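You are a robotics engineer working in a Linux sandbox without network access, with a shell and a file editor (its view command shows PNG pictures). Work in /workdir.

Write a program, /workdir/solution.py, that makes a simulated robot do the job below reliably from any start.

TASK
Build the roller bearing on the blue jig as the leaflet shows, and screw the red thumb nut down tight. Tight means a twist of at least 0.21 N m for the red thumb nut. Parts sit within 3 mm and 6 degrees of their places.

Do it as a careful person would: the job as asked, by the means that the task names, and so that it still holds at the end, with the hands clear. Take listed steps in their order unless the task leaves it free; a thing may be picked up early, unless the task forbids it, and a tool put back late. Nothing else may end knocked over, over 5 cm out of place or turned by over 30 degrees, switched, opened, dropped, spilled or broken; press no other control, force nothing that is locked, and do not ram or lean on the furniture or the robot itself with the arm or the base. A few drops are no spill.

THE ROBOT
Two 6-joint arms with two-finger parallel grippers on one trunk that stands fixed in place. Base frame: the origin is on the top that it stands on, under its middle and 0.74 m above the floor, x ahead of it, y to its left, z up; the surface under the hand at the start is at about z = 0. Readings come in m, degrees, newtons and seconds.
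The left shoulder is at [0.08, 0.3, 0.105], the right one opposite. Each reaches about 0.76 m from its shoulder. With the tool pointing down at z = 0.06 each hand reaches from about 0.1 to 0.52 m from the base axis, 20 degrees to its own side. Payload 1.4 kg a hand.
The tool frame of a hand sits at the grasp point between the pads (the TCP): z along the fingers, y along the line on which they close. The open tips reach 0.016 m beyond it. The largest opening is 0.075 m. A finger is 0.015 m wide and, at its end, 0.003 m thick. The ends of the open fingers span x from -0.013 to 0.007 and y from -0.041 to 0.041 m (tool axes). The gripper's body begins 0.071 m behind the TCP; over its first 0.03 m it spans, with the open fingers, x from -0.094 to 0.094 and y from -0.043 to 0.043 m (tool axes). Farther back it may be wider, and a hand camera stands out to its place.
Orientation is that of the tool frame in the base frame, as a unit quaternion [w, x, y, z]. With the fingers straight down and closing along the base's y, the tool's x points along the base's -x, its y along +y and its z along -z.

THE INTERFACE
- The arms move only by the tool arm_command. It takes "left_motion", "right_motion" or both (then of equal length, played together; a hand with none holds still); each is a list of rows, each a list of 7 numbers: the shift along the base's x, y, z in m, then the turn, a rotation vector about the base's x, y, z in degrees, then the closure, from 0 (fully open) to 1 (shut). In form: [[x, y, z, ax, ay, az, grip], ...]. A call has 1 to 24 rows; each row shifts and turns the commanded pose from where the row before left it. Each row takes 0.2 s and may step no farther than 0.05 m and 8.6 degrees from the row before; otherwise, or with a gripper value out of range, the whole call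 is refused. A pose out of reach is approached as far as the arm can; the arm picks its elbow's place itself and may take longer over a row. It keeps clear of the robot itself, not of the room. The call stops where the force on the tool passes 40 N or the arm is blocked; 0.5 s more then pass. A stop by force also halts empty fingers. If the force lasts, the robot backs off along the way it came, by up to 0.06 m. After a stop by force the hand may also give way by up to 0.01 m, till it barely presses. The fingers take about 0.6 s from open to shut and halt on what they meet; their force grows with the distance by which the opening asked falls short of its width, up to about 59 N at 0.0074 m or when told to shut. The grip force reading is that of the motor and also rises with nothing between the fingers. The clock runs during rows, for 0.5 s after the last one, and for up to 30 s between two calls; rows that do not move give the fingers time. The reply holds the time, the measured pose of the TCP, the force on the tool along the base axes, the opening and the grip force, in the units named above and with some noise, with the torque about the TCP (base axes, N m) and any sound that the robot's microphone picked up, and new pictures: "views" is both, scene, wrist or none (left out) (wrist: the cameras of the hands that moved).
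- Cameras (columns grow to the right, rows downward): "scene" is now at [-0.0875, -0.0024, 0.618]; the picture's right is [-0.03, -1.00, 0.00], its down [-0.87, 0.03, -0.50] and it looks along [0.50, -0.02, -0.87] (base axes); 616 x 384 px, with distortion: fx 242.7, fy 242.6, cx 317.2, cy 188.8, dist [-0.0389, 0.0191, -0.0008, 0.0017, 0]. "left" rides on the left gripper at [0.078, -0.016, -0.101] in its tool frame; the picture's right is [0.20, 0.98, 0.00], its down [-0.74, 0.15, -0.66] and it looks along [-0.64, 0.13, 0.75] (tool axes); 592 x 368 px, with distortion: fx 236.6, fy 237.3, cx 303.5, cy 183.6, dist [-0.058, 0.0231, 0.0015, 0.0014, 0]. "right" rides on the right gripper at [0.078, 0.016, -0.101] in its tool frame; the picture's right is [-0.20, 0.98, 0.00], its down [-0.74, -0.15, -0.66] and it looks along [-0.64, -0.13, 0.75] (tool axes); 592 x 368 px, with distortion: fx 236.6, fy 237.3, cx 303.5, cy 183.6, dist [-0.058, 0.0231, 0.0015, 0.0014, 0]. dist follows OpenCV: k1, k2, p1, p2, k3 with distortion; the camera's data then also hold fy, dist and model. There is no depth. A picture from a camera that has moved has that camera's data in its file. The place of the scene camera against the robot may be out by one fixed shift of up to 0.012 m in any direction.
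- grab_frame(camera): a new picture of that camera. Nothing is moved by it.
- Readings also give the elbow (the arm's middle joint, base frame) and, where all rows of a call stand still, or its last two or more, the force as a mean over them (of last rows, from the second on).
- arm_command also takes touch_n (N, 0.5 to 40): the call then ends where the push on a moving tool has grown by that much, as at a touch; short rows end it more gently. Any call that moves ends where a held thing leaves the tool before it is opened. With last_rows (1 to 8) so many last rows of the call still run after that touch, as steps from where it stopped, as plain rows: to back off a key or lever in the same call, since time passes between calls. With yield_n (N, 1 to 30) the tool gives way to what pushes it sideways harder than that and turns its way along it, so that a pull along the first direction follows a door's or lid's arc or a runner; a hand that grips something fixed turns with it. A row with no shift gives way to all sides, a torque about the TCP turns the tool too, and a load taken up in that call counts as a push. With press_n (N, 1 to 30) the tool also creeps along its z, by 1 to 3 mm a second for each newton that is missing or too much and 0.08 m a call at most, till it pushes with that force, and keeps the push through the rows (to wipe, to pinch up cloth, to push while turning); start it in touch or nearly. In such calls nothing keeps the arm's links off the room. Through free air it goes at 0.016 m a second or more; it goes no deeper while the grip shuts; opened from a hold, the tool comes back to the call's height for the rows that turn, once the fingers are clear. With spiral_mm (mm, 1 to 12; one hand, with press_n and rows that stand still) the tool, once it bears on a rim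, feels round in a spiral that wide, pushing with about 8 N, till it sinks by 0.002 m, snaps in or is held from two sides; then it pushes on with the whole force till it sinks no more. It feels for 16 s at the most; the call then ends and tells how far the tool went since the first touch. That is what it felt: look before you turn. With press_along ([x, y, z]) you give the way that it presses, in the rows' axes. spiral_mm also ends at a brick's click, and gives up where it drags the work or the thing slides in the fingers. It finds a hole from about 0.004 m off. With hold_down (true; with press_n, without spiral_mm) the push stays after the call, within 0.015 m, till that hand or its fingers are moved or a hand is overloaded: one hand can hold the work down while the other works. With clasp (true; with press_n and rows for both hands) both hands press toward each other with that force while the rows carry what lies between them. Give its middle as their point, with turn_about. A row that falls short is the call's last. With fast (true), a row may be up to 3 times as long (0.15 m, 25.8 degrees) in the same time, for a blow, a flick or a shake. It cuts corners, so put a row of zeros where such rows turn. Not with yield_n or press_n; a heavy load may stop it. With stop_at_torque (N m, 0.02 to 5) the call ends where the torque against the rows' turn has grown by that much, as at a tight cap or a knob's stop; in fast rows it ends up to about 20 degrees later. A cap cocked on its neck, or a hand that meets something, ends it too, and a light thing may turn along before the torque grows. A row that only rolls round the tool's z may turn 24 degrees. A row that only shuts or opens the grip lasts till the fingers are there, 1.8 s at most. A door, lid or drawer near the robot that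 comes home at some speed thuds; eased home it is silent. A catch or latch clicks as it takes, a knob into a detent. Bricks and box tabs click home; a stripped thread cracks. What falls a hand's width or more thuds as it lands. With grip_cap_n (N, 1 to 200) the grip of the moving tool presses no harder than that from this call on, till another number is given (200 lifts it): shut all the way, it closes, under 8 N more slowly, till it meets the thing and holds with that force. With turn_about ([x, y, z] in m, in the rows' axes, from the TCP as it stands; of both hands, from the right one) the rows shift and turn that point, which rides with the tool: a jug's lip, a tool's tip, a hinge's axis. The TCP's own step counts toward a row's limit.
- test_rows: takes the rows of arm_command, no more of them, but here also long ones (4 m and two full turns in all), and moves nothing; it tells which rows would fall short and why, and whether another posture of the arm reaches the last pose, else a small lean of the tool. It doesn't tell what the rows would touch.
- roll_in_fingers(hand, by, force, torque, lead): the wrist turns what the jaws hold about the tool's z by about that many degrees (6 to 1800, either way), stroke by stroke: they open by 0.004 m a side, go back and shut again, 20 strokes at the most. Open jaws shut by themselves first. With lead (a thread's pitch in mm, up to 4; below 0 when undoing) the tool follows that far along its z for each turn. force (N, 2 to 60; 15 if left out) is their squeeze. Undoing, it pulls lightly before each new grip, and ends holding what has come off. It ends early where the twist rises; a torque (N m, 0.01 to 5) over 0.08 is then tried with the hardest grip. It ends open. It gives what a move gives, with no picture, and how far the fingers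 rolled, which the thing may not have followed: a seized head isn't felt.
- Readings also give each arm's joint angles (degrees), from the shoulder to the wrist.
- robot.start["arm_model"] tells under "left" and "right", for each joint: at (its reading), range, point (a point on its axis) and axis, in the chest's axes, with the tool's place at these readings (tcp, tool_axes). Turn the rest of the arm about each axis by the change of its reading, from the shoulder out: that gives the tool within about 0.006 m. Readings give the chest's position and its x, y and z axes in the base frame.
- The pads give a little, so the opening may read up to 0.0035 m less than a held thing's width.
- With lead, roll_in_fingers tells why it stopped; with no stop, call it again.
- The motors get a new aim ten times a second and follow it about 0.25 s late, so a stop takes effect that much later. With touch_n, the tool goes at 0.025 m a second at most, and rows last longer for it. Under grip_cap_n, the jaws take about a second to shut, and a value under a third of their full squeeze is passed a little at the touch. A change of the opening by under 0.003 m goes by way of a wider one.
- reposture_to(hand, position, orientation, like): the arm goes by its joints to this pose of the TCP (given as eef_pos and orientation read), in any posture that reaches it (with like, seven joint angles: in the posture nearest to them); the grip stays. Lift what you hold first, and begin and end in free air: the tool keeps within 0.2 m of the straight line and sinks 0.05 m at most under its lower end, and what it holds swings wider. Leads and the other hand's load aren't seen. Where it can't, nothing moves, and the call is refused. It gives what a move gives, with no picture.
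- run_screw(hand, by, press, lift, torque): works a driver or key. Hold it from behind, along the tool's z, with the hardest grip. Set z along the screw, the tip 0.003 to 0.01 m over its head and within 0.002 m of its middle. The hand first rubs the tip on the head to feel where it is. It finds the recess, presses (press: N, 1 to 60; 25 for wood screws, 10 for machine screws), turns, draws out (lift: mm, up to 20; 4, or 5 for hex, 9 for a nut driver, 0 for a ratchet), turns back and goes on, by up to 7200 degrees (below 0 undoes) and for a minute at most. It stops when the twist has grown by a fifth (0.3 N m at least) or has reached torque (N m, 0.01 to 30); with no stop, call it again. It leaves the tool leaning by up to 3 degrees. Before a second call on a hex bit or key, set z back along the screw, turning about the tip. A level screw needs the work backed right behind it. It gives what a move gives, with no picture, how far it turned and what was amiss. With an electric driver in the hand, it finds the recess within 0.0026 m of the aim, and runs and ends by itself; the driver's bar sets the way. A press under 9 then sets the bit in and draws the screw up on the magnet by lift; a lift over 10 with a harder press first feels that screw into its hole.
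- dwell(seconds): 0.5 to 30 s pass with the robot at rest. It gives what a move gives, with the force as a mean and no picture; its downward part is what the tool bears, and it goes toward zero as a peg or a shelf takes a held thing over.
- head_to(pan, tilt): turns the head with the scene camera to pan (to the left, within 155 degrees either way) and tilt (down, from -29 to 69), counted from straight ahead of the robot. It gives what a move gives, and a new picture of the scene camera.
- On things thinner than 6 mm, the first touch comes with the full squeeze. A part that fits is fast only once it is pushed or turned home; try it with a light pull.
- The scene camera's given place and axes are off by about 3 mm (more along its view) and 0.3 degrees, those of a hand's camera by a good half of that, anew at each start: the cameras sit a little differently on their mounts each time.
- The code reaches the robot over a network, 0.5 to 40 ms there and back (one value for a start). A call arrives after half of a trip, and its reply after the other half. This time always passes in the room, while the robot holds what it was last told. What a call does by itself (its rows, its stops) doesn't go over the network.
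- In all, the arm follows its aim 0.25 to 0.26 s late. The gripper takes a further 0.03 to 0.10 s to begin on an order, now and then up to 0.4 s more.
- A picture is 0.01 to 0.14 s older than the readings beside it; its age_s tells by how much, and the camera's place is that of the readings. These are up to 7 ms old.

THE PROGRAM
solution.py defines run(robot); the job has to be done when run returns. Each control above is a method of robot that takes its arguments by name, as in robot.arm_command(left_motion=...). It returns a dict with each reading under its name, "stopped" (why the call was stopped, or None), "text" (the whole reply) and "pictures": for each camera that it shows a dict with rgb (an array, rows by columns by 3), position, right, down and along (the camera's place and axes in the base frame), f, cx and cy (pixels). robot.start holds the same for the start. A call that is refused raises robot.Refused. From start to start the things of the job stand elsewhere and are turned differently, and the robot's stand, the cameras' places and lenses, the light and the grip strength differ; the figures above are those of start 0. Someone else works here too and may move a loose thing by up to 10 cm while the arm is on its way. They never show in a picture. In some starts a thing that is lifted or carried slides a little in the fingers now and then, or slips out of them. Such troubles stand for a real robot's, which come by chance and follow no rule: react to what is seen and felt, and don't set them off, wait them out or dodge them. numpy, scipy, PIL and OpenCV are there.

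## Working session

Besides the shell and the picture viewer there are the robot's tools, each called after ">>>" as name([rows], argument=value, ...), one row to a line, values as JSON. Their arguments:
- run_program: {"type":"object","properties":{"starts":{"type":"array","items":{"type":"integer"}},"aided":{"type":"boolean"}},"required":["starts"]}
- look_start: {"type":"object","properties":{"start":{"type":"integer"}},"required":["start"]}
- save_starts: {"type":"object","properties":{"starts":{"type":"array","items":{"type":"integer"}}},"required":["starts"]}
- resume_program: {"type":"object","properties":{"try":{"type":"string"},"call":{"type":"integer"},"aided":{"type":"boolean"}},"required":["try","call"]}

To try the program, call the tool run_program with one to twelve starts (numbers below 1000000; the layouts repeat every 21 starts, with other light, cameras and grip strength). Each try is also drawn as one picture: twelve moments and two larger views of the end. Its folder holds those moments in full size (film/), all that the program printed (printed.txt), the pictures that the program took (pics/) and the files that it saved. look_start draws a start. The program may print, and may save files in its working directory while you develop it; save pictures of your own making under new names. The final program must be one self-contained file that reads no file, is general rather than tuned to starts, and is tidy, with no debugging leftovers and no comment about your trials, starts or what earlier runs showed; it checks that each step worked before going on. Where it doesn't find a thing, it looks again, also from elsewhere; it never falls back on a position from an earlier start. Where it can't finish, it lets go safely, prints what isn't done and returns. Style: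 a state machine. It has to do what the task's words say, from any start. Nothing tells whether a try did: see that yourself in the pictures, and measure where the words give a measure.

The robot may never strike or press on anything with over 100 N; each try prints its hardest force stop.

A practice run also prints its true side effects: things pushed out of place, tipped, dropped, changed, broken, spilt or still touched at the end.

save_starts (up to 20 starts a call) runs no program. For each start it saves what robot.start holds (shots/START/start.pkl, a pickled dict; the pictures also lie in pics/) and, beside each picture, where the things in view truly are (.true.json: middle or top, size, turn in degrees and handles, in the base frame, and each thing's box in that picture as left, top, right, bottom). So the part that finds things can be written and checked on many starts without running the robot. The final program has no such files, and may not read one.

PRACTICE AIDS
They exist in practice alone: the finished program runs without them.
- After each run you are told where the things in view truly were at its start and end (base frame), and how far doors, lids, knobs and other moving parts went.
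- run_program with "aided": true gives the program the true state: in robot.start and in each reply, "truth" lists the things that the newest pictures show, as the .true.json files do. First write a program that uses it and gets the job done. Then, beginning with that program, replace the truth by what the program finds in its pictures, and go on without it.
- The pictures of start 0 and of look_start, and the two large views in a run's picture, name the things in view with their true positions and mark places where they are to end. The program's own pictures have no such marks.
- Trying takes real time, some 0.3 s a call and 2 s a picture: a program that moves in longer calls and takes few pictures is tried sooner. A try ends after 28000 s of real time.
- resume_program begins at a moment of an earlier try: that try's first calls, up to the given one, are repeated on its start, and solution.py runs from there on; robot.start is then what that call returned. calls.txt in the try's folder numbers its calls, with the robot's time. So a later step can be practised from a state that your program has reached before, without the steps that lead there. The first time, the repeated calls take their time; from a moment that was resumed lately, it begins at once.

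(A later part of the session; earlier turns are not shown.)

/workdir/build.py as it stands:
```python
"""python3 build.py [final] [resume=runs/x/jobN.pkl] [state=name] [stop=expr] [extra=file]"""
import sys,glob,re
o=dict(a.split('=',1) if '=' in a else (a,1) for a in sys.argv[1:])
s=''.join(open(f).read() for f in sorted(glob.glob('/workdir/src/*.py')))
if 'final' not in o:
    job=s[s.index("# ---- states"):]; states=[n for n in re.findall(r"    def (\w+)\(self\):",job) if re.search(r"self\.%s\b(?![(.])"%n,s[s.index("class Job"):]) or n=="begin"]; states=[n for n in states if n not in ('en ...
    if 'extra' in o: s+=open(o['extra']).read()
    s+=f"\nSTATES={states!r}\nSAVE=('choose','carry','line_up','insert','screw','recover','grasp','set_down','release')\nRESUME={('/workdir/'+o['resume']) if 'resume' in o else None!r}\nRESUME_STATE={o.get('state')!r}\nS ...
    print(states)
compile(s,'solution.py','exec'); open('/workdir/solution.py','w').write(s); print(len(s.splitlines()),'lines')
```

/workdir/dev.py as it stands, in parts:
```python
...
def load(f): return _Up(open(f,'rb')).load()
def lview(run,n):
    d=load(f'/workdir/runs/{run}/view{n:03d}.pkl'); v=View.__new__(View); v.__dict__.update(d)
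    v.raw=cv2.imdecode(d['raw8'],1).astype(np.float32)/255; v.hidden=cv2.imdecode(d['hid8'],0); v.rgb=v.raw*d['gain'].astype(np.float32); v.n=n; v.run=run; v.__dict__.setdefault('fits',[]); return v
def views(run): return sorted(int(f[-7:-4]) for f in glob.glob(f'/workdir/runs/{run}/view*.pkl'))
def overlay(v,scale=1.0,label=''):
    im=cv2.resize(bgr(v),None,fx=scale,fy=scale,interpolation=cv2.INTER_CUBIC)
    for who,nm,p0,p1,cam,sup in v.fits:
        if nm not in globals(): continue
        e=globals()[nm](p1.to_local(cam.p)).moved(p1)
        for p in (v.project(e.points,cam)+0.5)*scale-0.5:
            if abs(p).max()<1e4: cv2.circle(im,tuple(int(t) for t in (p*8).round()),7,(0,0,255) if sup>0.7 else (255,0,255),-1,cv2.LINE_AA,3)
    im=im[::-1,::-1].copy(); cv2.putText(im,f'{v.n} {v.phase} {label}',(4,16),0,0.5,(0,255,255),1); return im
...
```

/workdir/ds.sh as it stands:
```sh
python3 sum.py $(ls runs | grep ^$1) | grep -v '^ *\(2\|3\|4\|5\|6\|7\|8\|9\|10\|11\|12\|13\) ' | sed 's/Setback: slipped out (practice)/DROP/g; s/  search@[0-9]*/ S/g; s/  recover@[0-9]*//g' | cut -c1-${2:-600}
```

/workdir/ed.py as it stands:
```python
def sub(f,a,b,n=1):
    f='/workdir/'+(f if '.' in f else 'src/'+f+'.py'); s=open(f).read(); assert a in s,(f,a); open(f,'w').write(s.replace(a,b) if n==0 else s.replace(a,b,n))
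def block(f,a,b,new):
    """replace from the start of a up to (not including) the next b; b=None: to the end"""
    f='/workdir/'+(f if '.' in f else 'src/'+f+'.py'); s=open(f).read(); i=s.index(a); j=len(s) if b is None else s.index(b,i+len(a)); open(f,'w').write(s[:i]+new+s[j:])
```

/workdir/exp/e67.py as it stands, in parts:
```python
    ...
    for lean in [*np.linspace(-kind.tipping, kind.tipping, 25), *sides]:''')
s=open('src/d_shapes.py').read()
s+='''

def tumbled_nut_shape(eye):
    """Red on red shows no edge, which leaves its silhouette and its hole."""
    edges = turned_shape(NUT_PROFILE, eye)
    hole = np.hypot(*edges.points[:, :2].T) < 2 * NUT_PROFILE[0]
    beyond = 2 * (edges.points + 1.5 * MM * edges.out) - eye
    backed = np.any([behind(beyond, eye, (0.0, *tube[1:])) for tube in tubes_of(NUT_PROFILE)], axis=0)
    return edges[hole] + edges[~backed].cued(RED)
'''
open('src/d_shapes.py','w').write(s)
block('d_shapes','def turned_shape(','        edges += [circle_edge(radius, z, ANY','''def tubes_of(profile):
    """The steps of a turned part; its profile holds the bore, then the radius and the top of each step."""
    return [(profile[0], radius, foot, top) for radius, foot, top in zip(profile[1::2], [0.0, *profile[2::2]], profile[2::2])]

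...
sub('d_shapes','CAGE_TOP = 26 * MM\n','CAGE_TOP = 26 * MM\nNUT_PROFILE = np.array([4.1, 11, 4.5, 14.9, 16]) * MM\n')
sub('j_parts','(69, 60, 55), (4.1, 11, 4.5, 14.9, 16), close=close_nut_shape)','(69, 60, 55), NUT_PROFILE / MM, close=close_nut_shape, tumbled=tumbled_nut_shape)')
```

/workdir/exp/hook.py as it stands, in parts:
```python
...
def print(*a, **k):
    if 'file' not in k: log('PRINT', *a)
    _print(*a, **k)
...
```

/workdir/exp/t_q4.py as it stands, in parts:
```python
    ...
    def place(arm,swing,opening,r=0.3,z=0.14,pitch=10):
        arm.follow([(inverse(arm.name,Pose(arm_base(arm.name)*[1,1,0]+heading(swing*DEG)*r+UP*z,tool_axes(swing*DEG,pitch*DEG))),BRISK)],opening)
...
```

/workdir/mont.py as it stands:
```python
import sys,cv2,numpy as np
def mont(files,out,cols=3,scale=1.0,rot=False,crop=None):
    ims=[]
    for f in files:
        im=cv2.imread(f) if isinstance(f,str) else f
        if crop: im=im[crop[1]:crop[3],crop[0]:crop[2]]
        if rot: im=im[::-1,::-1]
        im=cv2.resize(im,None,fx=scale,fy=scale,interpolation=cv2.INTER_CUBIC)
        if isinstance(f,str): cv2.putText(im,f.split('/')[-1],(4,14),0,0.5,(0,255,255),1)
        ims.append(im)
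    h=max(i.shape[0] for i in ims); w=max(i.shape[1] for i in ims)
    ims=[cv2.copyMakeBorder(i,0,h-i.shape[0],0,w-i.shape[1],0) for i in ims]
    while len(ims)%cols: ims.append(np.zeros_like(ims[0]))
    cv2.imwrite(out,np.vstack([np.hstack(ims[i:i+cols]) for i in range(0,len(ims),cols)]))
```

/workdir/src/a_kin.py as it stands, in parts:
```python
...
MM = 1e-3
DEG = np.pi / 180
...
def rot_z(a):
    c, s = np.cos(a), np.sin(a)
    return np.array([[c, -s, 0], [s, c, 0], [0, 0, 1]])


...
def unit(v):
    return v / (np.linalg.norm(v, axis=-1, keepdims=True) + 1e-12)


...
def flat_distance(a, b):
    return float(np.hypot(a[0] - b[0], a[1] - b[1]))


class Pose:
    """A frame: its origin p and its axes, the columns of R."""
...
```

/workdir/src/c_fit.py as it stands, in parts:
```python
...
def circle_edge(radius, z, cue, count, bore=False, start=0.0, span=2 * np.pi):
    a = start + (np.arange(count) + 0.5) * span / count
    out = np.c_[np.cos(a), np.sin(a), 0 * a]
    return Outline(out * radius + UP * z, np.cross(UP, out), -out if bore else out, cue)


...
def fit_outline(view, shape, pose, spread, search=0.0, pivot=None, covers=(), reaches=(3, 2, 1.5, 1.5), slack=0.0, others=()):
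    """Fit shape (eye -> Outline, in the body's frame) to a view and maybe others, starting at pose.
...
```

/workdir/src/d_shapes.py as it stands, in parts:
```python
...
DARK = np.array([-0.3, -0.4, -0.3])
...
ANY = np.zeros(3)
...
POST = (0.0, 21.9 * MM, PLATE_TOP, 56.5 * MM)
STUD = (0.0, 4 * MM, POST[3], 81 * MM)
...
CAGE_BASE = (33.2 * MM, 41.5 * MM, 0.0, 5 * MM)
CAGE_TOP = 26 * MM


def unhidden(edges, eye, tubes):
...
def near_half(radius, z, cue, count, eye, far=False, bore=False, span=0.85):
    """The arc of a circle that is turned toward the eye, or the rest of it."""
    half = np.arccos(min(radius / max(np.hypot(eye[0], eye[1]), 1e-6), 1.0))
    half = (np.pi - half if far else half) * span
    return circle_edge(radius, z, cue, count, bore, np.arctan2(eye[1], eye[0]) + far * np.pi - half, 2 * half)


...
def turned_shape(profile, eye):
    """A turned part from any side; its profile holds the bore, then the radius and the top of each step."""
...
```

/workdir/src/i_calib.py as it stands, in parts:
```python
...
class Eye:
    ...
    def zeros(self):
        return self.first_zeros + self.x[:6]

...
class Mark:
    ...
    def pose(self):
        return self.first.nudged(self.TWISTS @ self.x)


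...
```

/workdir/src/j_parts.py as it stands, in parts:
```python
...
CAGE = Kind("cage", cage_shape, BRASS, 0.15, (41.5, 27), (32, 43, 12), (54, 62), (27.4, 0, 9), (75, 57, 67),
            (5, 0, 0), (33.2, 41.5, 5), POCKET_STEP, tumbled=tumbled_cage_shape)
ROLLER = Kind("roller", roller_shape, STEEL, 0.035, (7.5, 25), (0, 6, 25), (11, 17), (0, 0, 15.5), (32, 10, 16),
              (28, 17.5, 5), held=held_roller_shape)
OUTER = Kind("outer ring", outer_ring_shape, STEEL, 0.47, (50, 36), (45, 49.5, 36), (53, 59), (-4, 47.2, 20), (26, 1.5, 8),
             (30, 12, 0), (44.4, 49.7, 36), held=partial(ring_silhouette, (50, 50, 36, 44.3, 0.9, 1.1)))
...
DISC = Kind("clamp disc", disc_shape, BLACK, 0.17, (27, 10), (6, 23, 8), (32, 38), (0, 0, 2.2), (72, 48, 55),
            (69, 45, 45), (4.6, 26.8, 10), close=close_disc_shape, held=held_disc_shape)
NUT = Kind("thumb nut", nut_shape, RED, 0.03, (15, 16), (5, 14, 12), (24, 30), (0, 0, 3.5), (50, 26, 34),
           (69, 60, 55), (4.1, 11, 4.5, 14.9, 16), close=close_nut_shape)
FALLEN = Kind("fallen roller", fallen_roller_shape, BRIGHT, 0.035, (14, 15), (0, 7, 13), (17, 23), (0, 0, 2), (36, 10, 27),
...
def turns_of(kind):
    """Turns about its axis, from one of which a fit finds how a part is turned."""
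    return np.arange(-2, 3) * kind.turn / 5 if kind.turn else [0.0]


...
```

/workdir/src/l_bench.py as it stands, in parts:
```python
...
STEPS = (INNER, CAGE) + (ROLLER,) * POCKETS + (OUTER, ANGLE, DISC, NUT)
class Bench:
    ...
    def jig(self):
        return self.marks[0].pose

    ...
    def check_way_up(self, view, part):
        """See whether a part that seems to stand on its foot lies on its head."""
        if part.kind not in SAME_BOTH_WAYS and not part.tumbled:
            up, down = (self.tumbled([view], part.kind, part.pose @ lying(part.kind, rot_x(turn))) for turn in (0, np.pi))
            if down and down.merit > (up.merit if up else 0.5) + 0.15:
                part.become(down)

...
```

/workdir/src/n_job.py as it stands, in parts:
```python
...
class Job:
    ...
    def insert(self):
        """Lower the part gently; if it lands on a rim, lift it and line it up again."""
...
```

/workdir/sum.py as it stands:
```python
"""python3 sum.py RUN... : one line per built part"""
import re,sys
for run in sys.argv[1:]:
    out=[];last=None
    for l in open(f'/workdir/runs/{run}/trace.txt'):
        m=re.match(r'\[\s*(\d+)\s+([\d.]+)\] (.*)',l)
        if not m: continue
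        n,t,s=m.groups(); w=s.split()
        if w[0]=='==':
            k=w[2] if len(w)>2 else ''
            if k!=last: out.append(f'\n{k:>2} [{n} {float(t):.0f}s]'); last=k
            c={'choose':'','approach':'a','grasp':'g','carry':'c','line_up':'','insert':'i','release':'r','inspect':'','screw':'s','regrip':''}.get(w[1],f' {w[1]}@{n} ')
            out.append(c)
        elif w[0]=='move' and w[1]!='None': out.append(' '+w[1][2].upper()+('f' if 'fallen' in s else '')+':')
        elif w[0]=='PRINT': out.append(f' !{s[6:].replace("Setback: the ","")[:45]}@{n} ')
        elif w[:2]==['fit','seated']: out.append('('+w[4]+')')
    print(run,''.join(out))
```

```bash
cd /workdir && cat > exp/e68.py <<'E'
from ed import *
s=open('src/d_shapes.py').read()
s+='''

def tumbled_nut_shape(eye):
    """Red on red shows few edges; from either end, the shade under the rim of its boss tells which end that is."""
    bore, boss, shoulder, radius, top = NUT_PROFILE
    if abs(unit(eye)[2]) < 0.5:
        return turned_shape(NUT_PROFILE, eye)
    if eye[2] > 0:
        return circle_edge(radius, top, ANY, 24) + circle_edge(bore, top, -DARK, 20, bore=True)
    return (near_half(boss, 0.0, -DARK, 24, eye, span=0.6) + circle_edge(bore, 0.0, -DARK, 10, bore=True)
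            + circle_edge(radius, shoulder, ANY, 12))
'''
open('src/d_shapes.py','w').write(s)
sub('d_shapes','CAGE_TOP = 26 * MM\n','CAGE_TOP = 26 * MM\nNUT_PROFILE = np.array([4.1, 11, 4.5, 14.9, 16]) * MM\n')
sub('j_parts','(69, 60, 55), (4.1, 11, 4.5, 14.9, 16), close=close_nut_shape)','(69, 60, 55), NUT_PROFILE / MM, close=close_nut_shape, tumbled=tumbled_nut_shape)')
sub('l_bench','(up.merit if up else 0.5) + 0.15','(up.merit if up else 0.55) + 0.08')
E
python3 -c "exec(open('exp/e68.py').read())"; cat exp/t8.py | head -40; sh ds.sh 042 400
```

```text
exec(open('/workdir/exp/t5.py').read().split("if __name__")[0])
for run,kind,job,got in events(sys.argv[1:]):
    b=job.bench; pl=job.planner; ts=[t for v,t in got if t]
    if not ts: continue
    c=np.array(ts[-1]['centre'])
    V=[v for v,t in got if v.phase=='search' and v.shows(v.project(c[None]),10).all()][-4:]
    if len(V)<3: continue
    b.hunt(V,(c+b.jig.p)/2); P=[p for p in b.loose if p.tumbled]
    t0=time.time(); m=pl.next_move(job.hand,b.loose)
    print(run,kind.name,ts[-1]['tilt'],[(p.kind.name,round(p.merit,2),round(p.pose.tilt/DEG)) for p in P],end=' ')
    if m:
        tool=m.pick.pose@m.grip; print(m.hand.name,'direct',m.direct,'cost %.1f pick %.1f'%(m.cost,m.pick.cost),'pitch %.0f'%(np.arctan2(-tool.R[2,0],-tool.R[2,2])/DEG),end=' ')
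        if not m.direct:
            m.part.tumbled=False; st=pl.leaving(m.hand,m.part,m.grip); tool=st.pose@m.grip; print('leave tilt %.0f low %.0f pitch %.0f cost %.1f'%(st.pose.tilt/DEG,st.pose.to_world(part_points(kind))[:,2].min()*1e3,np.arctan2(-tool.R[2,0],-tool.R[2,2])/DEG,st.cost),end=' ')
    print('%.1fs'%(time.time()-t0),flush=True)
042_start1 
   [0 0s] begin@0 
 0 [0 0s] survey@0  L:agcir
 1 [27 70s] L:agcir
14 [40 96s] L:agcir press@61 
15 [67 144s] L:agc !DROP@73  press@74 S  survey@77 S S S  L:agcir
16 [99 230s] L:agc !DROP@106 
17 [107 247s] R:ag set_down@119  L:a search@126  survey@126 S S S  L:ag !fingers missed the overturned thumb nut@139 S S S S S S S  L:ag set_down@165  L:ag !fingers did not get down beside the thumb nut@171  L:agc !DROP@179  press@180 S  survey@183  L:a search@189 S S 
042_start10 
   [0 0s] begin@0 
 0 [0 0s] survey@0  L:a L:agc !DROP@24  press@25 S  survey@28 S S S  L:ag set_down@42  L:a search@49  survey@49 S S S  L:ag set_down@61  L:agcir
 1 [78 229s] L:agc !DROP@87  press@88  L:agcir
14 [112 291s] L:agc !DROP@125  press@126 
15 [132 329s] L:agc !DROP@138  press@139 S  survey@142 S S S S S S  L:ag set_down@160  !left arm stopped: stopped in row 5 (left hand@161 S  survey@163 S S S S S  L:ag set_down@178  L:agcir
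16 [200 560s] L:agc !DROP@210 
17 [211 579s] L:agc !DROP@216  press@217  L:agciiiii !thumb nut did not go in@253  set_down@253  L:agciiiii !thumb nut did not go in@288  set_down@288  L:agciiiii !thumb nut did not go in@334  set_down@334  L:agciiiii !thumb nut did not go in@365  set_down@365  L:agciiiii !thumb nut did not go in@398  set_down@398  L:agciiiii !thumb nut did not go in@433  set_down@433  L:agciiiii !thumb nut did no
042_start3 
   [0 0s] begin@0 
 0 [0 0s] survey@0  L:agcir
 1 [31 78s] L:agc !DROP@36  press@37 S  survey@40 S S S  L:agcir
14 [62 169s] L:agc !DROP@67  press@68 
15 [74 198s] L:agc !DROP@80  press@81  L:a L:ag set_down@92  L:a search@98  survey@98 S S S  L:ag set_down@113  L:a L:a search@120  survey@120 S S S  L:ag set_down@133  L:a L:a L:ag set_down@147  L:a search@152  survey@152 S S S  L:a L:ag set_down@170  L:a L:a L:ag !left arm cannot go straight up or down there@180  L:ag set_down@188  L:a L:a L:a L:ag set_down@209  L:a L:a L:a L:ag set_down@224  L:
16 [244 645s] L:agc !DROP@250  press@251  !clamp disc stands proud of its place@263 S  survey@264 S S S S S  L:ag set_down@283  L:agc !left arm stopped: stopped in row 9 (left hand@292  press@294  L:agcir
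17 [311 806s] R:ag set_down@323  L:agc !DROP@334  press@335 S  survey@338 S S S  L:a L:a R:ag set_down@359  L:agciss
042_start6 
   [0 0s] begin@0 
 0 [0 0s] survey@0  L:agcir
 1 [26 66s] L:agcir
14 [51 106s] L:agc !DROP@64  press@65 
15 [71 144s] L:agc !DROP@84  press@85 S  survey@88 S S S S S S  L:ag set_down@104  !left arm stopped: stopped in row 8 (left hand@106 S  survey@108 S S S S  L:ag set_down@122  L:a L:a L:ag set_down@133  !left arm stopped: stopped in row 8 (left hand@135 S  survey@137 S S 
```

```bash
cd /workdir && python3 build.py extra=exp/x_drop.py stop="job.step.turned > 5"
```

```text
['begin', 'survey', 'search', 'choose', 'draw_near', 'approach', 'grasp', 'set_down', 'carry', 'line_up', 'insert', 'screw', 'regrip', 'release', 'inspect', 'press', 'recover', 'finish', 'give_up']
2924 lines
```

>>> run_program(starts=[10,6,3,2], aided=true)

```text
start 10: the program ran to its end; ended at 790 s after 309 calls; force stops 0; side effects: rb nut is still touched; picture: runs/043_start10/film.png
truly, at the start (base frame, m): bearing roller middle [0.122, 0.11, 0.013], turned 59.0 degrees; bearing roller middle [0.096, 0.046, 0.013], turned 0.0 degrees; bearing roller middle [0.429, -0.057, 0.013], turned -167.0 degrees; bearing roller middle [0.397, -0.003, 0.013], turned -103.0 degrees; bearing roller middle [0.261, -0.134, 0.013], turned 37.0 degrees; bearing roller middle [0.438, 0.147, 0.013], turned 67.0 degrees; bearing roller middle [0.117, 0.151, 0.013], turned 151.0 degrees; bearing roller middle [0.079, 0.107, 0.013], turned -78.0 degrees; bearing roller middle [0.53, -0.057, 0.013], turned -117.0 degrees; bearing roller middle [0.101, -0.067, 0.013], turned 50.0 degrees; bearing roller middle [0.134, 0.068, 0.013], turned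 -172.0 degrees; bearing roller middle [0.43, -0.142, 0.013], turned 39.0 degrees; brass cage middle [0.386, 0.387, 0.013], turned 67.0 degrees; wide outer ring middle [0.466, 0.531, 0.018], turned -90.0 degrees; thin angle ring middle [0.226, 0.552, 0.007], turned -21.0 degrees; clamp disc middle [0.194, 0.23, 0.005], turned -43.0 degrees
truly, at the end (base frame, m): bearing roller middle [0.122, 0.11, 0.013], turned 59.0 degrees; bearing roller middle [0.096, 0.046, 0.013], turned 0.0 degrees; bearing roller middle [0.429, -0.057, 0.013], turned -167.0 degrees; bearing roller middle [0.397, -0.003, 0.013], turned -103.0 degrees; bearing roller middle [0.261, -0.134, 0.013], turned 37.0 degrees; bearing roller middle [0.438, 0.147, 0.013], turned 67.0 degrees; bearing roller middle [0.121, 0.153, 0.013], turned 150.0 degrees; bearing roller middle [0.08, 0.104, 0.013], turned -77.0 degrees; bearing roller middle [0.53, -0.057, 0.013], turned -117.0 degrees; bearing roller middle [0.101, -0.067, 0.013], turned 50.0 degrees; bearing roller middle [0.135, 0.069, 0.013], turned -170.0 degrees; bearing roller middle [0.43, -0.142, 0.013], turned 39.0 degrees; ribbed inner ring middle [0.32, 0.22, 0.028], turned 137.0 degrees; brass cage middle [0.319, 0.22, 0.025], turned 60.0 degrees; wide outer ring middle [0.316, 0.221, 0.03], turned 144.0 degrees; thin angle ring middle [0.32, 0.22, 0.05], turned 59.0 degrees
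Setback: slipped out (practice)
Setback: slipped out (practice)
Setback: slipped out (practice)
Setback: the left arm stopped: left hand out of reach, approached as far as the arm can
Setback: the left arm stopped: left hand out of reach, approached as far as the arm can
Setback: the left arm stopped: left hand out of reach, approached as far as the arm can
Setback: slipped out (practice)
Setback: the angle ring has shifted in the fingers
Setback: slipped out (practice)
Setback: slipped out (practice)
Setback: the right arm stopped: right hand out of reach, approached as far as the arm can
Setback: the right arm stopped: right hand out of reach, approached as far as the arm can
Setback: the right arm stopped: right hand out of reach, approached as far as the arm can
Setback: the right arm stopped: right hand out of reach, approached as far as the arm can
Setback: the right arm stopped: right hand out of reach, approached as far as the arm can
Setback: the right arm stopped: right hand out of reach, approached as far as the arm can
Setback: the right arm stopped: right hand out of reach, approached as far as the arm can
calls 309 built 17

start 6: the program ran to its end; ended at 767 s after 284 calls; force stops 0; side effects: none; picture: runs/043_start6/film.png
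truly, at the start (base frame, m): bearing roller middle [0.158, 0.079, 0.013], turned -167.0 degrees; bearing roller middle [0.213, 0.141, 0.013], turned 3.0 degrees; bearing roller middle [0.487, -0.049, 0.013], turned -13.0 degrees; bearing roller middle [0.2, -0.055, 0.013], turned -137.0 degrees; bearing roller middle [0.49, -0.125, 0.013], turned 93.0 degrees; bearing roller middle [0.063, -0.092, 0.013], turned 71.0 degrees; bearing roller middle [0.17, 0.124, 0.013], turned 14.0 degrees; bearing roller middle [0.208, 0.076, 0.013], turned 58.0 degrees; bearing roller middle [0.464, 0.086, 0.013], turned 27.0 degrees; bearing roller middle [0.449, 0.176, 0.013], turned 7.0 degrees; bearing roller middle [0.415, -0.108, 0.013], turned 80.0 degrees; bearing roller middle [0.515, -0.192, 0.013], turned 99.0 degrees; ribbed inner ring middle [0.241, 0.259, 0.016], turned 27.0 degrees; brass cage middle [0.371, 0.263, 0.013], turned 96.0 degrees; wide outer ring middle [0.464, 0.434, 0.018], turned 11.0 degrees; thin angle ring middle [0.28, 0.398, 0.007], turned 90.0 degrees
truly, at the end (base frame, m): bearing roller middle [0.158, 0.079, 0.013], turned -167.0 degrees; bearing roller middle [0.213, 0.141, 0.013], turned 3.0 degrees; bearing roller middle [0.487, -0.049, 0.013], turned -13.0 degrees; bearing roller middle [0.204, -0.058, 0.013], turned -146.0 degrees; bearing roller middle [0.49, -0.125, 0.013], turned 93.0 degrees; bearing roller middle [0.063, -0.092, 0.013], turned 71.0 degrees; bearing roller middle [0.17, 0.124, 0.013], turned 14.0 degrees; bearing roller middle [0.208, 0.076, 0.013], turned 58.0 degrees; bearing roller middle [0.464, 0.086, 0.013], turned 27.0 degrees; bearing roller middle [0.449, 0.176, 0.013], turned 7.0 degrees; bearing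 roller middle [0.415, -0.108, 0.013], turned 80.0 degrees; bearing roller middle [0.515, -0.192, 0.013], turned 99.0 degrees; ribbed inner ring middle [0.32, 0.12, 0.028], turned 13.0 degrees; brass cage middle [0.32, 0.119, 0.025], turned 28.0 degrees; wide outer ring middle [0.318, 0.117, 0.03], turned -137.0 degrees; thin angle ring middle [0.32, 0.12, 0.05], turned -78.0 degrees
Setback: slipped out (practice)
Setback: slipped out (practice)
Setback: slipped out (practice)
Setback: slipped out (practice)
Setback: the right arm stopped: right hand out of reach, approached as far as the arm can
Setback: the right arm stopped: right hand out of reach, approached as far as the arm can
Setback: the fingers did not get down beside the thumb nut
Setback: the fingers did not get down beside the thumb nut
Setback: the fingers did not get down beside the thumb nut
Setback: the fingers did not get down beside the thumb nut
calls 284 built 17

start 3: the program ran to its end; ended at 586 s after 229 calls; force stops 0; side effects: rb nut is still touched; picture: runs/043_start3/film.png
truly, at the start (base frame, m): bearing roller middle [0.143, 0.238, 0.013], turned -41.0 degrees; bearing roller middle [0.423, -0.119, 0.013], turned 56.0 degrees; bearing roller middle [0.401, -0.163, 0.013], turned -143.0 degrees; bearing roller middle [0.141, 0.152, 0.013], turned 156.0 degrees; bearing roller middle [0.214, 0.091, 0.013], turned 160.0 degrees; bearing roller middle [0.364, -0.035, 0.013], turned 67.0 degrees; bearing roller middle [0.311, 0.199, 0.013], turned -110.0 degrees; bearing roller middle [0.086, -0.18, 0.013], turned -119.0 degrees; bearing roller middle [0.297, -0.288, 0.013], turned -60.0 degrees; bearing roller middle [0.144, -0.034, 0.013], turned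 -49.0 degrees; bearing roller middle [0.489, -0.243, 0.013], turned -142.0 degrees; bearing roller middle [0.123, -0.164, 0.013], turned -138.0 degrees; ribbed inner ring middle [0.449, 0.027, 0.016], turned 43.0 degrees; brass cage middle [0.238, 0.233, 0.013], turned 2.0 degrees; wide outer ring middle [0.309, 0.375, 0.018], turned -40.0 degrees; clamp disc middle [0.383, 0.23, 0.005], turned 159.0 degrees
truly, at the end (base frame, m): bearing roller middle [0.143, 0.238, 0.013], turned -41.0 degrees; bearing roller middle [0.423, -0.119, 0.013], turned 56.0 degrees; bearing roller middle [0.401, -0.163, 0.013], turned -143.0 degrees; bearing roller middle [0.141, 0.152, 0.013], turned 156.0 degrees; bearing roller middle [0.214, 0.091, 0.013], turned 160.0 degrees; bearing roller middle [0.364, -0.035, 0.013], turned 67.0 degrees; bearing roller middle [0.3, 0.216, 0.007], turned -137.0 degrees; bearing roller middle [0.086, -0.18, 0.013], turned -119.0 degrees; bearing roller middle [0.297, -0.288, 0.013], turned -60.0 degrees; bearing roller middle [0.144, -0.034, 0.013], turned -49.0 degrees; bearing roller middle [0.489, -0.243, 0.013], turned -142.0 degrees; bearing roller middle [0.123, -0.164, 0.013], turned -138.0 degrees; ribbed inner ring middle [0.32, 0.07, 0.028], turned 133.0 degrees; brass cage middle [0.319, 0.07, 0.025], turned 31.0 degrees; wide outer ring middle [0.316, 0.069, 0.03], turned -98.0 degrees; thin angle ring middle [0.32, 0.07, 0.05], turned 156.0 degrees
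Setback: slipped out (practice)
Setback: slipped out (practice)
Setback: slipped out (practice)
Setback: slipped out (practice)
Setback: slipped out (practice)
calls 229 built 17

start 2: the program ran to its end; ended at 563 s after 224 calls; force stops 0; side effects: rb nut is still touched; picture: runs/043_start2/film.png
truly, at the start (base frame, m): bearing roller middle [0.459, -0.132, 0.013], turned -45.0 degrees; bearing roller middle [0.151, -0.349, 0.013], turned -13.0 degrees; bearing roller middle [0.53, -0.526, 0.013], turned 161.0 degrees; bearing roller middle [0.11, -0.182, 0.013], turned -136.0 degrees; bearing roller middle [0.347, -0.599, 0.013], turned 31.0 degrees; bearing roller middle [0.211, -0.536, 0.013], turned -65.0 degrees; bearing roller middle [0.459, -0.299, 0.013], turned -171.0 degrees; bearing roller middle [0.202, -0.377, 0.013], turned -124.0 degrees; bearing roller middle [0.401, -0.508, 0.013], turned 14.0 degrees; bearing roller middle [0.472, -0.067, 0.013], turned -57.0 degrees; bearing roller middle [0.21, -0.207, 0.013], turned 124.0 degrees; bearing roller middle [0.38, -0.589, 0.013], turned 91.0 degrees; ribbed inner ring middle [0.183, 0.17, 0.016], turned -85.0 degrees; brass cage middle [0.172, -0.04, 0.013], turned -47.0 degrees; wide outer ring middle [0.382, 0.097, 0.018], turned 98.0 degrees; thin angle ring middle [0.385, -0.046, 0.007], turned -66.0 degrees
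truly, at the end (base frame, m): bearing roller middle [0.459, -0.132, 0.013], turned -45.0 degrees; bearing roller middle [0.151, -0.349, 0.013], turned -13.0 degrees; bearing roller middle [0.53, -0.526, 0.013], turned 161.0 degrees; bearing roller middle [0.11, -0.182, 0.013], turned -136.0 degrees; bearing roller middle [0.347, -0.599, 0.013], turned 31.0 degrees; bearing roller middle [0.459, -0.299, 0.013], turned -171.0 degrees; bearing roller middle [0.202, -0.377, 0.013], turned -124.0 degrees; bearing roller middle [0.401, -0.508, 0.013], turned 14.0 degrees; bearing roller middle [0.472, -0.067, 0.013], turned -57.0 degrees; bearing roller middle [0.21, -0.207, 0.013], turned 124.0 degrees; bearing roller middle [0.38, -0.589, 0.013], turned 91.0 degrees; ribbed inner ring middle [0.32, -0.18, 0.028], turned 110.0 degrees; brass cage middle [0.319, -0.181, 0.025], turned -150.0 degrees; wide outer ring middle [0.318, -0.18, 0.03], turned 109.0 degrees; thin angle ring middle [0.32, -0.18, 0.05], turned -112.0 degrees; clamp disc middle [0.319, -0.18, 0.062], turned 109.0 degrees
Setback: slipped out (practice)
Setback: slipped out (practice)
Setback: slipped out (practice)
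Setback: the left camera did not find the jig
Setback: slipped out (practice)
calls 224 built 17
```

```bash
cd /workdir && sh ds.sh 043 900
```

```text
043_start10 
   [0 0s] begin@0 
 0 [0 0s] survey@0  L:agc !DROP@23  press@24 S  survey@27 S S S S S S S  L:ag set_down@45  L:ag set_down@54  L:agcir
 1 [70 231s] L:agc !DROP@77  press@78 S  survey@81  L:agcir
14 [107 308s] L:agc !DROP@115  press@116 S  survey@119 S S S  L:agc !left arm stopped: left hand out of reach, app@135  set_down@135  !left arm stopped: left hand out of reach, app@137  set_down@137  !left arm stopped: left hand out of reach, app@139  set_down@139  L:agcir press@165 
15 [171 440s] L:agc !DROP@176  press@177 S  survey@180 S  L:agc !angle ring has shifted in the fingers@191  set_down@191  L:agcir
16 [210 529s] L:agc !DROP@215 
17 [216 543s] L:agc !DROP@221  press@222  L:a R:ag set_down@241  !right arm stopped: right hand out of reach, a@243  set_down@243  !right arm stopped: right hand out of reach, a@246  set_down@246  !right arm stopped: right hand out of reach, a@249  set_down@249  !right arm stopped: right hand out of reach, a@252  set_down@252  !right arm stopped: right hand out of reach, a@255  set_down@255  !right arm stopped: right hand out of reach, a@258  set_down@258  !right arm stopped: right hand out of reach, a@261  set_down@261  R:a L:a L:ag set_down@278  R:ag set_down@288  L:agciss
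043_start2 
   [0 0s] begin@0 
 0 [0 0s] survey@0  R:agcir
 1 [34 82s] R:agcir
14 [45 108s] R:agc !DROP@57  press@58 S  survey@61  R:a search@67 S S  R:agcir
15 [87 202s] R:agc !DROP@97  press@98 S  survey@101 S S S  R:ag set_down@114  R:agcir
16 [130 310s] R:agc !DROP@143  press@144 S  survey@147 S S S  L:a !left camera did not find the jig@162  R:ag set_down@173  R:agcir
17 [188 456s] R:agc !DROP@194  press@195 S  survey@198 S  R:a search@207 S  R:agciss
043_start3 
   [0 0s] begin@0 
 0 [0 0s] survey@0  L:agcir
 1 [32 79s] L:agc !DROP@37  press@38 S  survey@41 S S S  L:agcir
14 [64 171s] L:agc !DROP@70  press@71 
15 [77 201s] L:agc !DROP@85  press@86 S  survey@89 S S S  L:agcir
16 [121 300s] L:agc !DROP@130  press@131 S  survey@134  L:a search@140 S S  R:ag set_down@158  R:agcir
17 [184 452s] R:ag set_down@188  L:agc !DROP@199  press@200 S  survey@203 S S S  L:agciss
043_start6 
   [0 0s] begin@0 
 0 [0 0s] survey@0  L:agcir
 1 [28 70s] L:agcir
14 [42 98s] L:agc !DROP@48  press@49 S  survey@52 S S S  L:agcir press@84 
15 [90 208s] L:agc !DROP@97  press@98 S  survey@101 S S S  L:ag set_down@117  L:agcir
16 [130 313s] R:ag set_down@142  L:agc !DROP@158 
17 [159 389s] L:agc !DROP@171  press@172  L:a R:ag set_down@188  !right arm stopped: right hand out of reach, a@190  set_down@190  !right arm stopped: right hand out of reach, a@193  set_down@193  R:ag set_down@202  L:ag !fingers did not get down beside the thumb nut@219  L:ag !fingers did not get down beside the thumb nut@231 S  survey@232  L:ag !fingers did not get down beside the thumb nut@248  L:ag !fingers did not get down beside the thumb nut@260 S S S  R:a search@269 S  L:a search@276 S S S S S S S S 
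```

```bash
cd /workdir && awk -F'[][]' '$2+0>=180 && $2+0<=235' runs/043_start6/trace.txt | grep -v "fit sight\|look bias\|   built\|fit measure_held\|swung\|left 3 p\|right 3 p" | cut -c1-200
```

```text
[180  434.3]     reposture_to right 0 p [   8.3 -576.7  154.2] w 75.1 F [-0.1, -1.3, 1.0] T 0.01 0.8s
[181  439.6]     arm_command right 24 p [295.1  -0.1  74.3] w 50.1 F [1.7, 1.8, 0.5] T -0.02 4.3s
[182  440.5]     arm_command right 2 p [296.5  -1.1  73.8] w 50.1 F [-0.7, -0.1, -0.7] T 0.02 1.9s
[182  440.5]       miss [ 0.02 -0.07  1.03 -0.1   0.    0.22] mm [-3.52 -3.44 -5.98]
[182  440.5]       fit fit_tumbled tumbled_nut_shape sup 0.77 n 47 d [-0.82 -0.63  0.07] [ 0.21 -0.    0.01]
[182  440.5]    KNOWN [('overturned thumb nut', True, array([307.,   9.,   8.]), 180, 0.95)] true []
[182  440.5] == grasp 17
[183  443.0]     arm_command right 9 p [299.4  -1.3  20.9] w 50.1 F [0.3, 0.5, 0.3] T 0.02 2.2s
[183  443.0]       miss [-0.06 -0.15  0.03  0.21  0.08  0.03] mm [-0.33 -0.63  0.29]
[187  447.5]       trim miss [-0.04  0.16 -0.01]
[188  448.6]     arm_command right 1 p [299.8  -0.3  21.9] w 30.2 F [-1.0, -0.1, 0.0] T 0.01 2.3s
[188  448.6]       held True [-3.67  0.07 10.66] [40.85 -0.02 40.17] vs plan [-0.19  0.07  3.17]
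[188  448.6] == set_down 17
[189  454.0]     arm_command right 23 p [181.9  41.2  79. ] w 30.2 F [0.6, -2.1, -0.8] T -0.01 7.6s
[189  454.0]       miss [-0.07 -0.13  0.62 -0.67  0.67  0.07] mm [-0.97 -1.18 -3.32]
[190  455.6]     arm_command right 10 p [182.6  41.2  45.1] w 30.2 F [-0.9, 0.1, -0.7] T -0.03 2.1s
[190  455.6] PRINT Setback: the right arm stopped: right hand out of reach, approached as far as the arm can
[190  455.6] == recover 17
[190  455.6] == set_down 17
[191  456.5]     reposture_to right 0 p [182.5  42.4  60.3] w 30.2 F [-0.6, 0.7, -0.3] T -0.01 1.2s
[192  458.6]     arm_command right 8 p [183.6  42.   79.3] w 30.5 F [0.6, -1.2, -0.3] T -0.03 3.6s
[192  458.6]       miss [-0.04  0.25 -0.12 -0.28  0.67 -0.33] mm [-0.97  0.73 -2.91]
[193  460.2]     arm_command right 10 p [183.8  38.5  43.8] w 30.1 F [-0.7, -0.2, 0.3] T -0.01 2.2s
[193  460.2] PRINT Setback: the right arm stopped: right hand out of reach, approached as far as the arm can
[193  460.2] == recover 17
[193  460.2] == set_down 17
[194  461.1]     reposture_to right 0 p [184.2  41.3  57.6] w 30.0 F [-0.3, -0.5, -0.8] T 0.0 1.2s
[195  463.4]     arm_command right 9 p [169.5 -17.8  79.3] w 30.0 F [-0.2, 1.1, -0.9] T 0.04 3.7s
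[195  463.4]       miss [ 0.22  0.78 -0.06 -0.02 -0.32 -0.32] mm [-0.14  0.83 -2.98]
[196  466.1]     arm_command right 10 p [169.9 -19.6  36.2] w 30.0 F [-1.4, -2.7, 2.3] T 0.01 3.7s
[196  466.1]       miss [-0.01 -0.99  0.39  1.34 -0.39 -0.01] mm [ 0.86 -3.71  8.1 ]
[197  468.2]     arm_command right 8 p [170.2 -22.1  90.7] w 41.9 F [-0.3, -0.5, -0.7] T 0.03 2.7s
[197  468.2]       miss [-0.24 -0.18  0.04  0.16  0.31 -0.35] mm [ 0.64 -1.1   0.6 ]
[197  468.2] == choose 17
[197  468.2]    move ('right', 'overturned thumb nut', array([175.41, -13.05,  25.86]), 'pitch 55', 'cost 1.68', 'q', array([38.19,  7.69, 27.28, 60.14, 36.78, 83.85]), 'direct', False) cpu 3.6
[197  468.2] == approach 17
[198  472.6]     reposture_to right 0 p [170.4 -22.1  90.7] w 41.9 F [-0.1, 0.4, -0.4] T 0.0 3.1s
[199  477.9]     arm_command right 24 p [187.8 -32.   89.8] w 50.0 F [1.6, 0.6, 1.1] T 0.03 4.8s
[200  479.1]       miss [-0.01  0.2   0.68 -0.39 -0.4  -0.22] mm [-1.31 -2.06 -4.46]
[200  479.1]       fit fit_tumbled tumbled_nut_shape sup 0.84 n 53 d [0.73 0.46 0.06] [-0.13 -0.14  0.67]
[200  479.1]    KNOWN [('overturned thumb nut', True, array([182., -18.,  26.]), 89, 0.95)] true []
[200  479.1] == grasp 17
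[201  481.5]     arm_command right 9 p [188.6 -26.5  40.3] w 50.0 F [0.4, -0.5, -0.3] T 0.01 2.2s
[201  481.5]       miss [-0.06  0.24 -0.15  0.29 -0.05 -0.07] mm [ 0.03 -0.47 -0.57]
[201  481.5]       trim miss [ 0.19  0.26 -0.23]
[202  482.9]     arm_command right 1 p [188.9 -26.7  40.2] w 29.9 F [0.8, -0.2, 0.2] T -0.03 2.9s
[202  482.9]       held True [10.89  0.25 15.63] [-46.91  -0.02 -32.89] vs plan [ 1.89  0.17 -1.68]
[202  482.9] == set_down 17
[203  488.5]     arm_command right 24 p [176.1 -24.9  73.1] w 29.9 F [1.1, 0.7, 0.2] T 0.0 6.8s
[204  489.2]     arm_command right 1 p [176.  -24.8  73.3] w 29.9 F [1.4, 0.5, -0.5] T -0.01 2.0s
[204  489.2]       miss [-0.3   0.77 -0.47  0.52 -0.01  0.09] mm [ 1.38 -0.58 -1.86]
[205  491.6]     arm_command right 9 p [179.2 -13.8  31.4] w 29.9 F [-0.1, -0.1, 2.7] T 0.02 2.9s
[205  491.6]       miss [-0.02 -0.58 -1.11 -0.73 -0.09  0.02] mm [ 4.87  8.54 11.47]
[206  493.7]     arm_command right 7 p [180.4 -13.7  83.9] w 41.8 F [-0.7, -2.0, -1.4] T 0.0 1.5s
[206  493.7]       miss [ 0.06  0.4   0.27 -0.66 -0.03  0.08] mm [ 0.14  0.87 -2.17]
[206  493.7] == choose 17
[206  493.7]    move ('left', 'thumb nut', array([184.68,  -6.67,   0.  ]), 'pitch 0', 'cost 0.94', 'q', array([-65.63,  23.43,  -2.51,  69.94,  -1.92,  -5.77]), 'direct', True) cpu 0.9
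[206  493.7] == approach 17
[207  499.7]     arm_command right 22 p [   9.8 -578.5  148. ] w 74.8 F [-1.1, 2.5, -1.2] T -0.02 3.8s
[207  499.7]       miss [ 0.15 -0.09  0.56 -1.22 -0.26  0.02] mm [-0.51 -2.94 -2.04]
[208  500.7]     reposture_to left 0 p [  7.5 567.5 152.5] w 74.7 F [-0.4, -1.8, -0.4] T 0.02 1.0s
[209  506.1]     arm_command left 24 p [176.9  -3.2  72.8] w 49.8 F [-0.4, 1.8, -0.6] T 0.0 4.3s
[210  507.2]     arm_command left 2 p [178.   -2.5  73.1] w 49.8 F [-0.9, 0.0, 0.1] T -0.02 2.1s
[210  507.2]       miss [-0.73  0.11  0.68  0.03 -0.49 -0.36] mm [-6.79  0.82 -2.85]
[210  507.2]       fit fit_tumbled tumbled_nut_shape sup 0.41 n 18 d [-1.29  1.32  0.08] [-0.09 -0.1   0.  ]
[210  507.2]       fit fit_tumbled tumbled_nut_shape sup 0.28 n 13 d [-2.07  2.04  0.04] [-0.01 -0.01  0.  ]
[210  507.2]    KNOWN [('thumb nut', False, array([191., -13.,   8.]), 0, 0.95)] true []
[210  507.2] == grasp 17
[211  510.4]     arm_command left 13 p [191.6  -7.8  30.7] w 49.6 F [1.6, -1.0, 7.2] T 0.0 3.3s
[211  510.4]       miss [ 0.11 -0.69 -0.56  1.25  0.    0.11] mm [0.11 1.43 6.69]
[219  519.4]       trim miss [-1.1  0.7  0.1]
[219  519.4] PRINT Setback: the fingers did not get down beside the thumb nut
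[219  519.4] == recover 17
[220  521.9]     arm_command left 10 p [193.4  -4.6 112.6] w 49.7 F [-0.4, 0.6, -0.4] T 0.01 3.1s
[220  521.9]       miss [-0.09 -0.13  0.51 -0.16  0.01  0.03] mm [-1.05  1.08 -1.24]
[220  521.9] == choose 17
[220  521.9]    move ('left', 'thumb nut', array([188.72, -11.34,   0.  ]), 'pitch 0', 'cost 0.95', 'q', array([-68.73,  24.  ,  -3.43,  70.22,  -1.94,  20.82]), 'direct', True) cpu 0.9
[220  521.9] == approach 17
[221  523.7]     reposture_to left 0 p [193.5  -4.8 112.5] w 49.7 F [-0.6, 0.1, 0.1] T 0.03 1.1s
[222  525.6]     arm_command left 7 p [190.2  -9.2  78.2] w 49.7 F [-0.1, 0.1, 0.1] T 0.01 2.5s
[222  525.6]       miss [ 0.04 -0.21 -0.26 -0.09  0.07 -0.2 ] mm [ 0.91 -1.43  2.04]
[222  525.6]       fit fit_tumbled tumbled_nut_shape sup 0.39 n 17 d [0.02 1.65 0.09] [-0.14 -0.01 -0.  ]
[222  525.6]       fit fit_tumbled tumbled_nut_shape sup 0.26 n 12 d [-0.63  2.72  0.04] [-0.01 -0.01  0.  ]
[222  525.6]    KNOWN [('thumb nut', False, array([186., -14.,   8.]), 0, 0.95)] true []
[222  525.6] == grasp 17
[223  528.5]     arm_command left 11 p [183.2  -8.7  30.2] w 49.9 F [0.2, -1.3, 7.5] T -0.03 2.6s
[223  528.5]       miss [-0.06 -0.61 -0.7   1.6  -0.02 -0.25] mm [-1.31  1.79  6.96]
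[231  537.5]       trim miss [-0.83  1.1  -0.32]
[231  537.5] PRINT Setback: the fingers did not get down beside the thumb nut
[231  537.5] == recover 17
[232  540.1]     arm_command left 10 p [187.   -7.6 112.5] w 49.7 F [1.4, -1.5, 1.3] T 0.0 3.5s
[232  540.1]       miss [-0.06  0.25 -0.19 -0.05  0.08 -0.06] mm [ 0.23 -0.98 -0.73]
[232  540.1] == choose 17
[232  540.1]    move None cpu 0.9
[232  540.1] == search 17
[232  540.1] == survey 17
[233  546.4]     arm_command left 23 p [  8.  573.2 148.1] w 74.5 F [-1.6, 2.5, 1.5] T 0.0 4.5s
[233  546.4]       miss [-0.08 -0.42  0.85 -0.39  1.08  0.06] mm [-2.41 -2.38 -1.8 ]
[234  547.9]     head_to {'pan': 0, 'tilt': 62}
[235  549.4]     head_to {'pan': 45, 'tilt': 62}
```

```bash
cd /workdir && grep -c "tray_shape" runs/043_start6/trace.txt; cat > exp/q23.py <<'E'
import sys; sys.path.insert(0,'/workdir')
from dev import *
run=sys.argv[1]
mont([overlay(lview(run,int(n)),0.75) for n in sys.argv[2:]],'v/a.png',3)
E
python3 exp/q23.py 043_start6 189 195 200 204 210 222
```

```text
88
```

View /workdir/v/a.png

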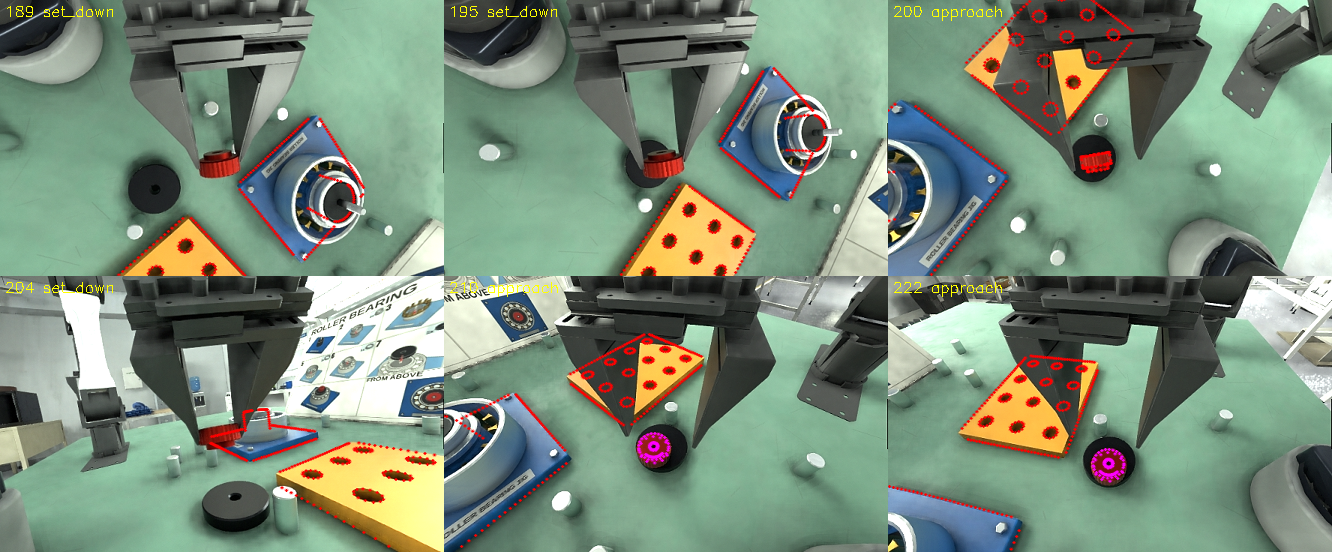

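```bash
cd /workdir && cat > exp/t10.py <<'E'
import sys; sys.path.insert(0,'/workdir')
from dev import *
def D(eye): return near_half(27 * MM, 9 * MM, ANY, 30, eye, far=True, span=1) + near_half(27 * MM, 1 * MM, DARK, 30, eye)
def sup(v,kind,shape,seat):
    spread = np.array([1 * MM, 1 * MM, 0.2 * MM, 1e-3, 1e-3, 3 * DEG if kind.turn else 1e-4])
    covers = [(v.jig, tube) for tube in (POST, STUD) if tube[3] > kind.seat + kind.height]
    fit = max((fit_outline(v, shape, seat @ Pose(R=rot_z(turn)), spread, covers=covers, reaches=(4, 2.5, 1.5, 1.5), slack=0.7 * MM) for turn in turns_of(kind)), key=lambda fit: fit.support)
    return fit.support*(fit.count>=12)*(1 if flat_distance(fit.pose.p, seat.p) < 1.8 * MM else -1)
res={}
for run in sys.argv[1:]:
    vs=[(n,load(f'/workdir/runs/{run}/view{n:03d}.pkl')) for n in views(run)]
    for i,(n,d) in enumerate(vs[:-1]):
        k=len(d['built'])
        if d['phase']!='inspect' or 2<=k<13: continue
        v=lview(run,n); ok=len(vs[i+1][1]['built'])>k
        for kk,there in ((k,'yes' if ok else 'rej'),(k+1,'no')):
            if kk>17 or STEPS[kk] is ROLLER: continue
            kind=STEPS[kk]; place=d['built'][:2][-1][1].p if kind in (CAGE,OUTER) and d['built'] else np.zeros(3)
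            seat=v.jig@Pose((place[0],place[1],kind.seat))
            res.setdefault((kind.name,there),[]).append('%.2f'%sup(v,kind,kind.close,seat))
            if kind is DISC: res.setdefault((kind.name+' NEW',there),[]).append('%.2f'%sup(v,kind,D,seat))
for k,r in sorted(res.items()): print(k,' '.join(r))
E
python3 exp/t10.py $(ls runs | grep '^04[023]')
```

```text
('angle ring', 'no') 0.36 0.18 0.34 0.36 0.25 0.34 0.47 0.44 0.41 0.45 0.32 0.31 -0.39 -0.34 0.44 -0.27 0.33 0.42 0.39 0.31 -0.29 0.38
('angle ring', 'rej') -0.35 -0.39 -0.37 -0.45 -0.36 0.39 -0.36 -0.48
('angle ring', 'yes') 0.89 0.97 0.86 0.81 0.94 0.81 0.83 0.88 0.92 0.86 0.90 0.97 0.84 0.95 0.86 0.92 0.97 0.85
('cage', 'no') 0.00 0.00 0.05 0.07 0.00 0.00 -0.08 -0.00 -0.00 0.00 0.00 0.00 0.00 0.00 0.00 0.00 -0.00 0.00 0.00 0.00 0.00 0.00
('cage', 'rej') -0.69 0.00 0.00 0.00 0.00
('cage', 'yes') 0.94 0.94 0.93 0.95 0.94 0.92 0.92 0.98 0.95 0.94 0.95 0.93 0.92 0.94 0.92 0.94 0.95 0.93 0.93
('clamp disc', 'no') 0.77 0.58 0.75 0.77 0.67 -0.88 0.83 0.75 0.67 0.77 0.67 -0.49 0.50 0.57 -0.56 0.48 0.56 0.60 0.51 0.75 -0.76 -0.61 0.49 -0.53 0.70 0.58
('clamp disc', 'rej') 0.62 0.45 -0.57 0.43
('clamp disc', 'yes') 0.98 0.98 1.00 0.98 1.00 0.94 0.97 0.97 0.97 1.00 0.98 0.83 0.92 0.88 0.92 0.91 0.97 0.77
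('clamp disc NEW', 'no') 0.38 -0.38 0.37 0.45 -0.33 0.52 0.50 0.35 -0.40 0.47 0.32 0.53 -0.52 -0.65 0.42 0.60 -0.25 0.61 0.65 -0.43 -0.62 0.38 0.55 -0.25 0.65 0.52
('clamp disc NEW', 'rej') -0.71 0.22 0.27 0.24
('clamp disc NEW', 'yes') 0.98 0.97 1.00 0.98 0.95 0.93 0.93 0.97 0.97 0.98 1.00 0.90 0.90 0.82 0.88 0.95 0.95 -0.67
('inner ring', 'rej') 0.00 0.00
('inner ring', 'yes') 0.90 0.80 0.98 0.90 0.92 0.87 0.98 0.98 0.98 0.92 0.98 0.90 0.88 0.96 0.94 0.92 0.90 0.95 0.96 0.92
('outer ring', 'no') 0.00 -0.00 0.00 0.00 0.13 0.00 -0.12 0.00 0.00 0.00 0.00
('outer ring', 'rej') 0.83 -0.92 -0.99 -0.97 -0.92 -0.00 -0.98 0.10 -0.97 0.12 -0.94
('outer ring', 'yes') 0.96 0.94 0.89 0.94 0.97 0.97 0.94 0.87 0.98 0.83 0.93
('thumb nut', 'no') 0.00 0.00 0.00 0.00 0.00 0.00 0.00 0.00 0.00 0.00 0.00 0.00 0.00 0.00 0.00 0.00 0.00 0.00 0.00 0.00 0.20 0.00
('thumb nut', 'rej') 0.70 0.70 0.65 0.65 0.00 0.00 0.00 0.00 0.00 0.00 0.00
```

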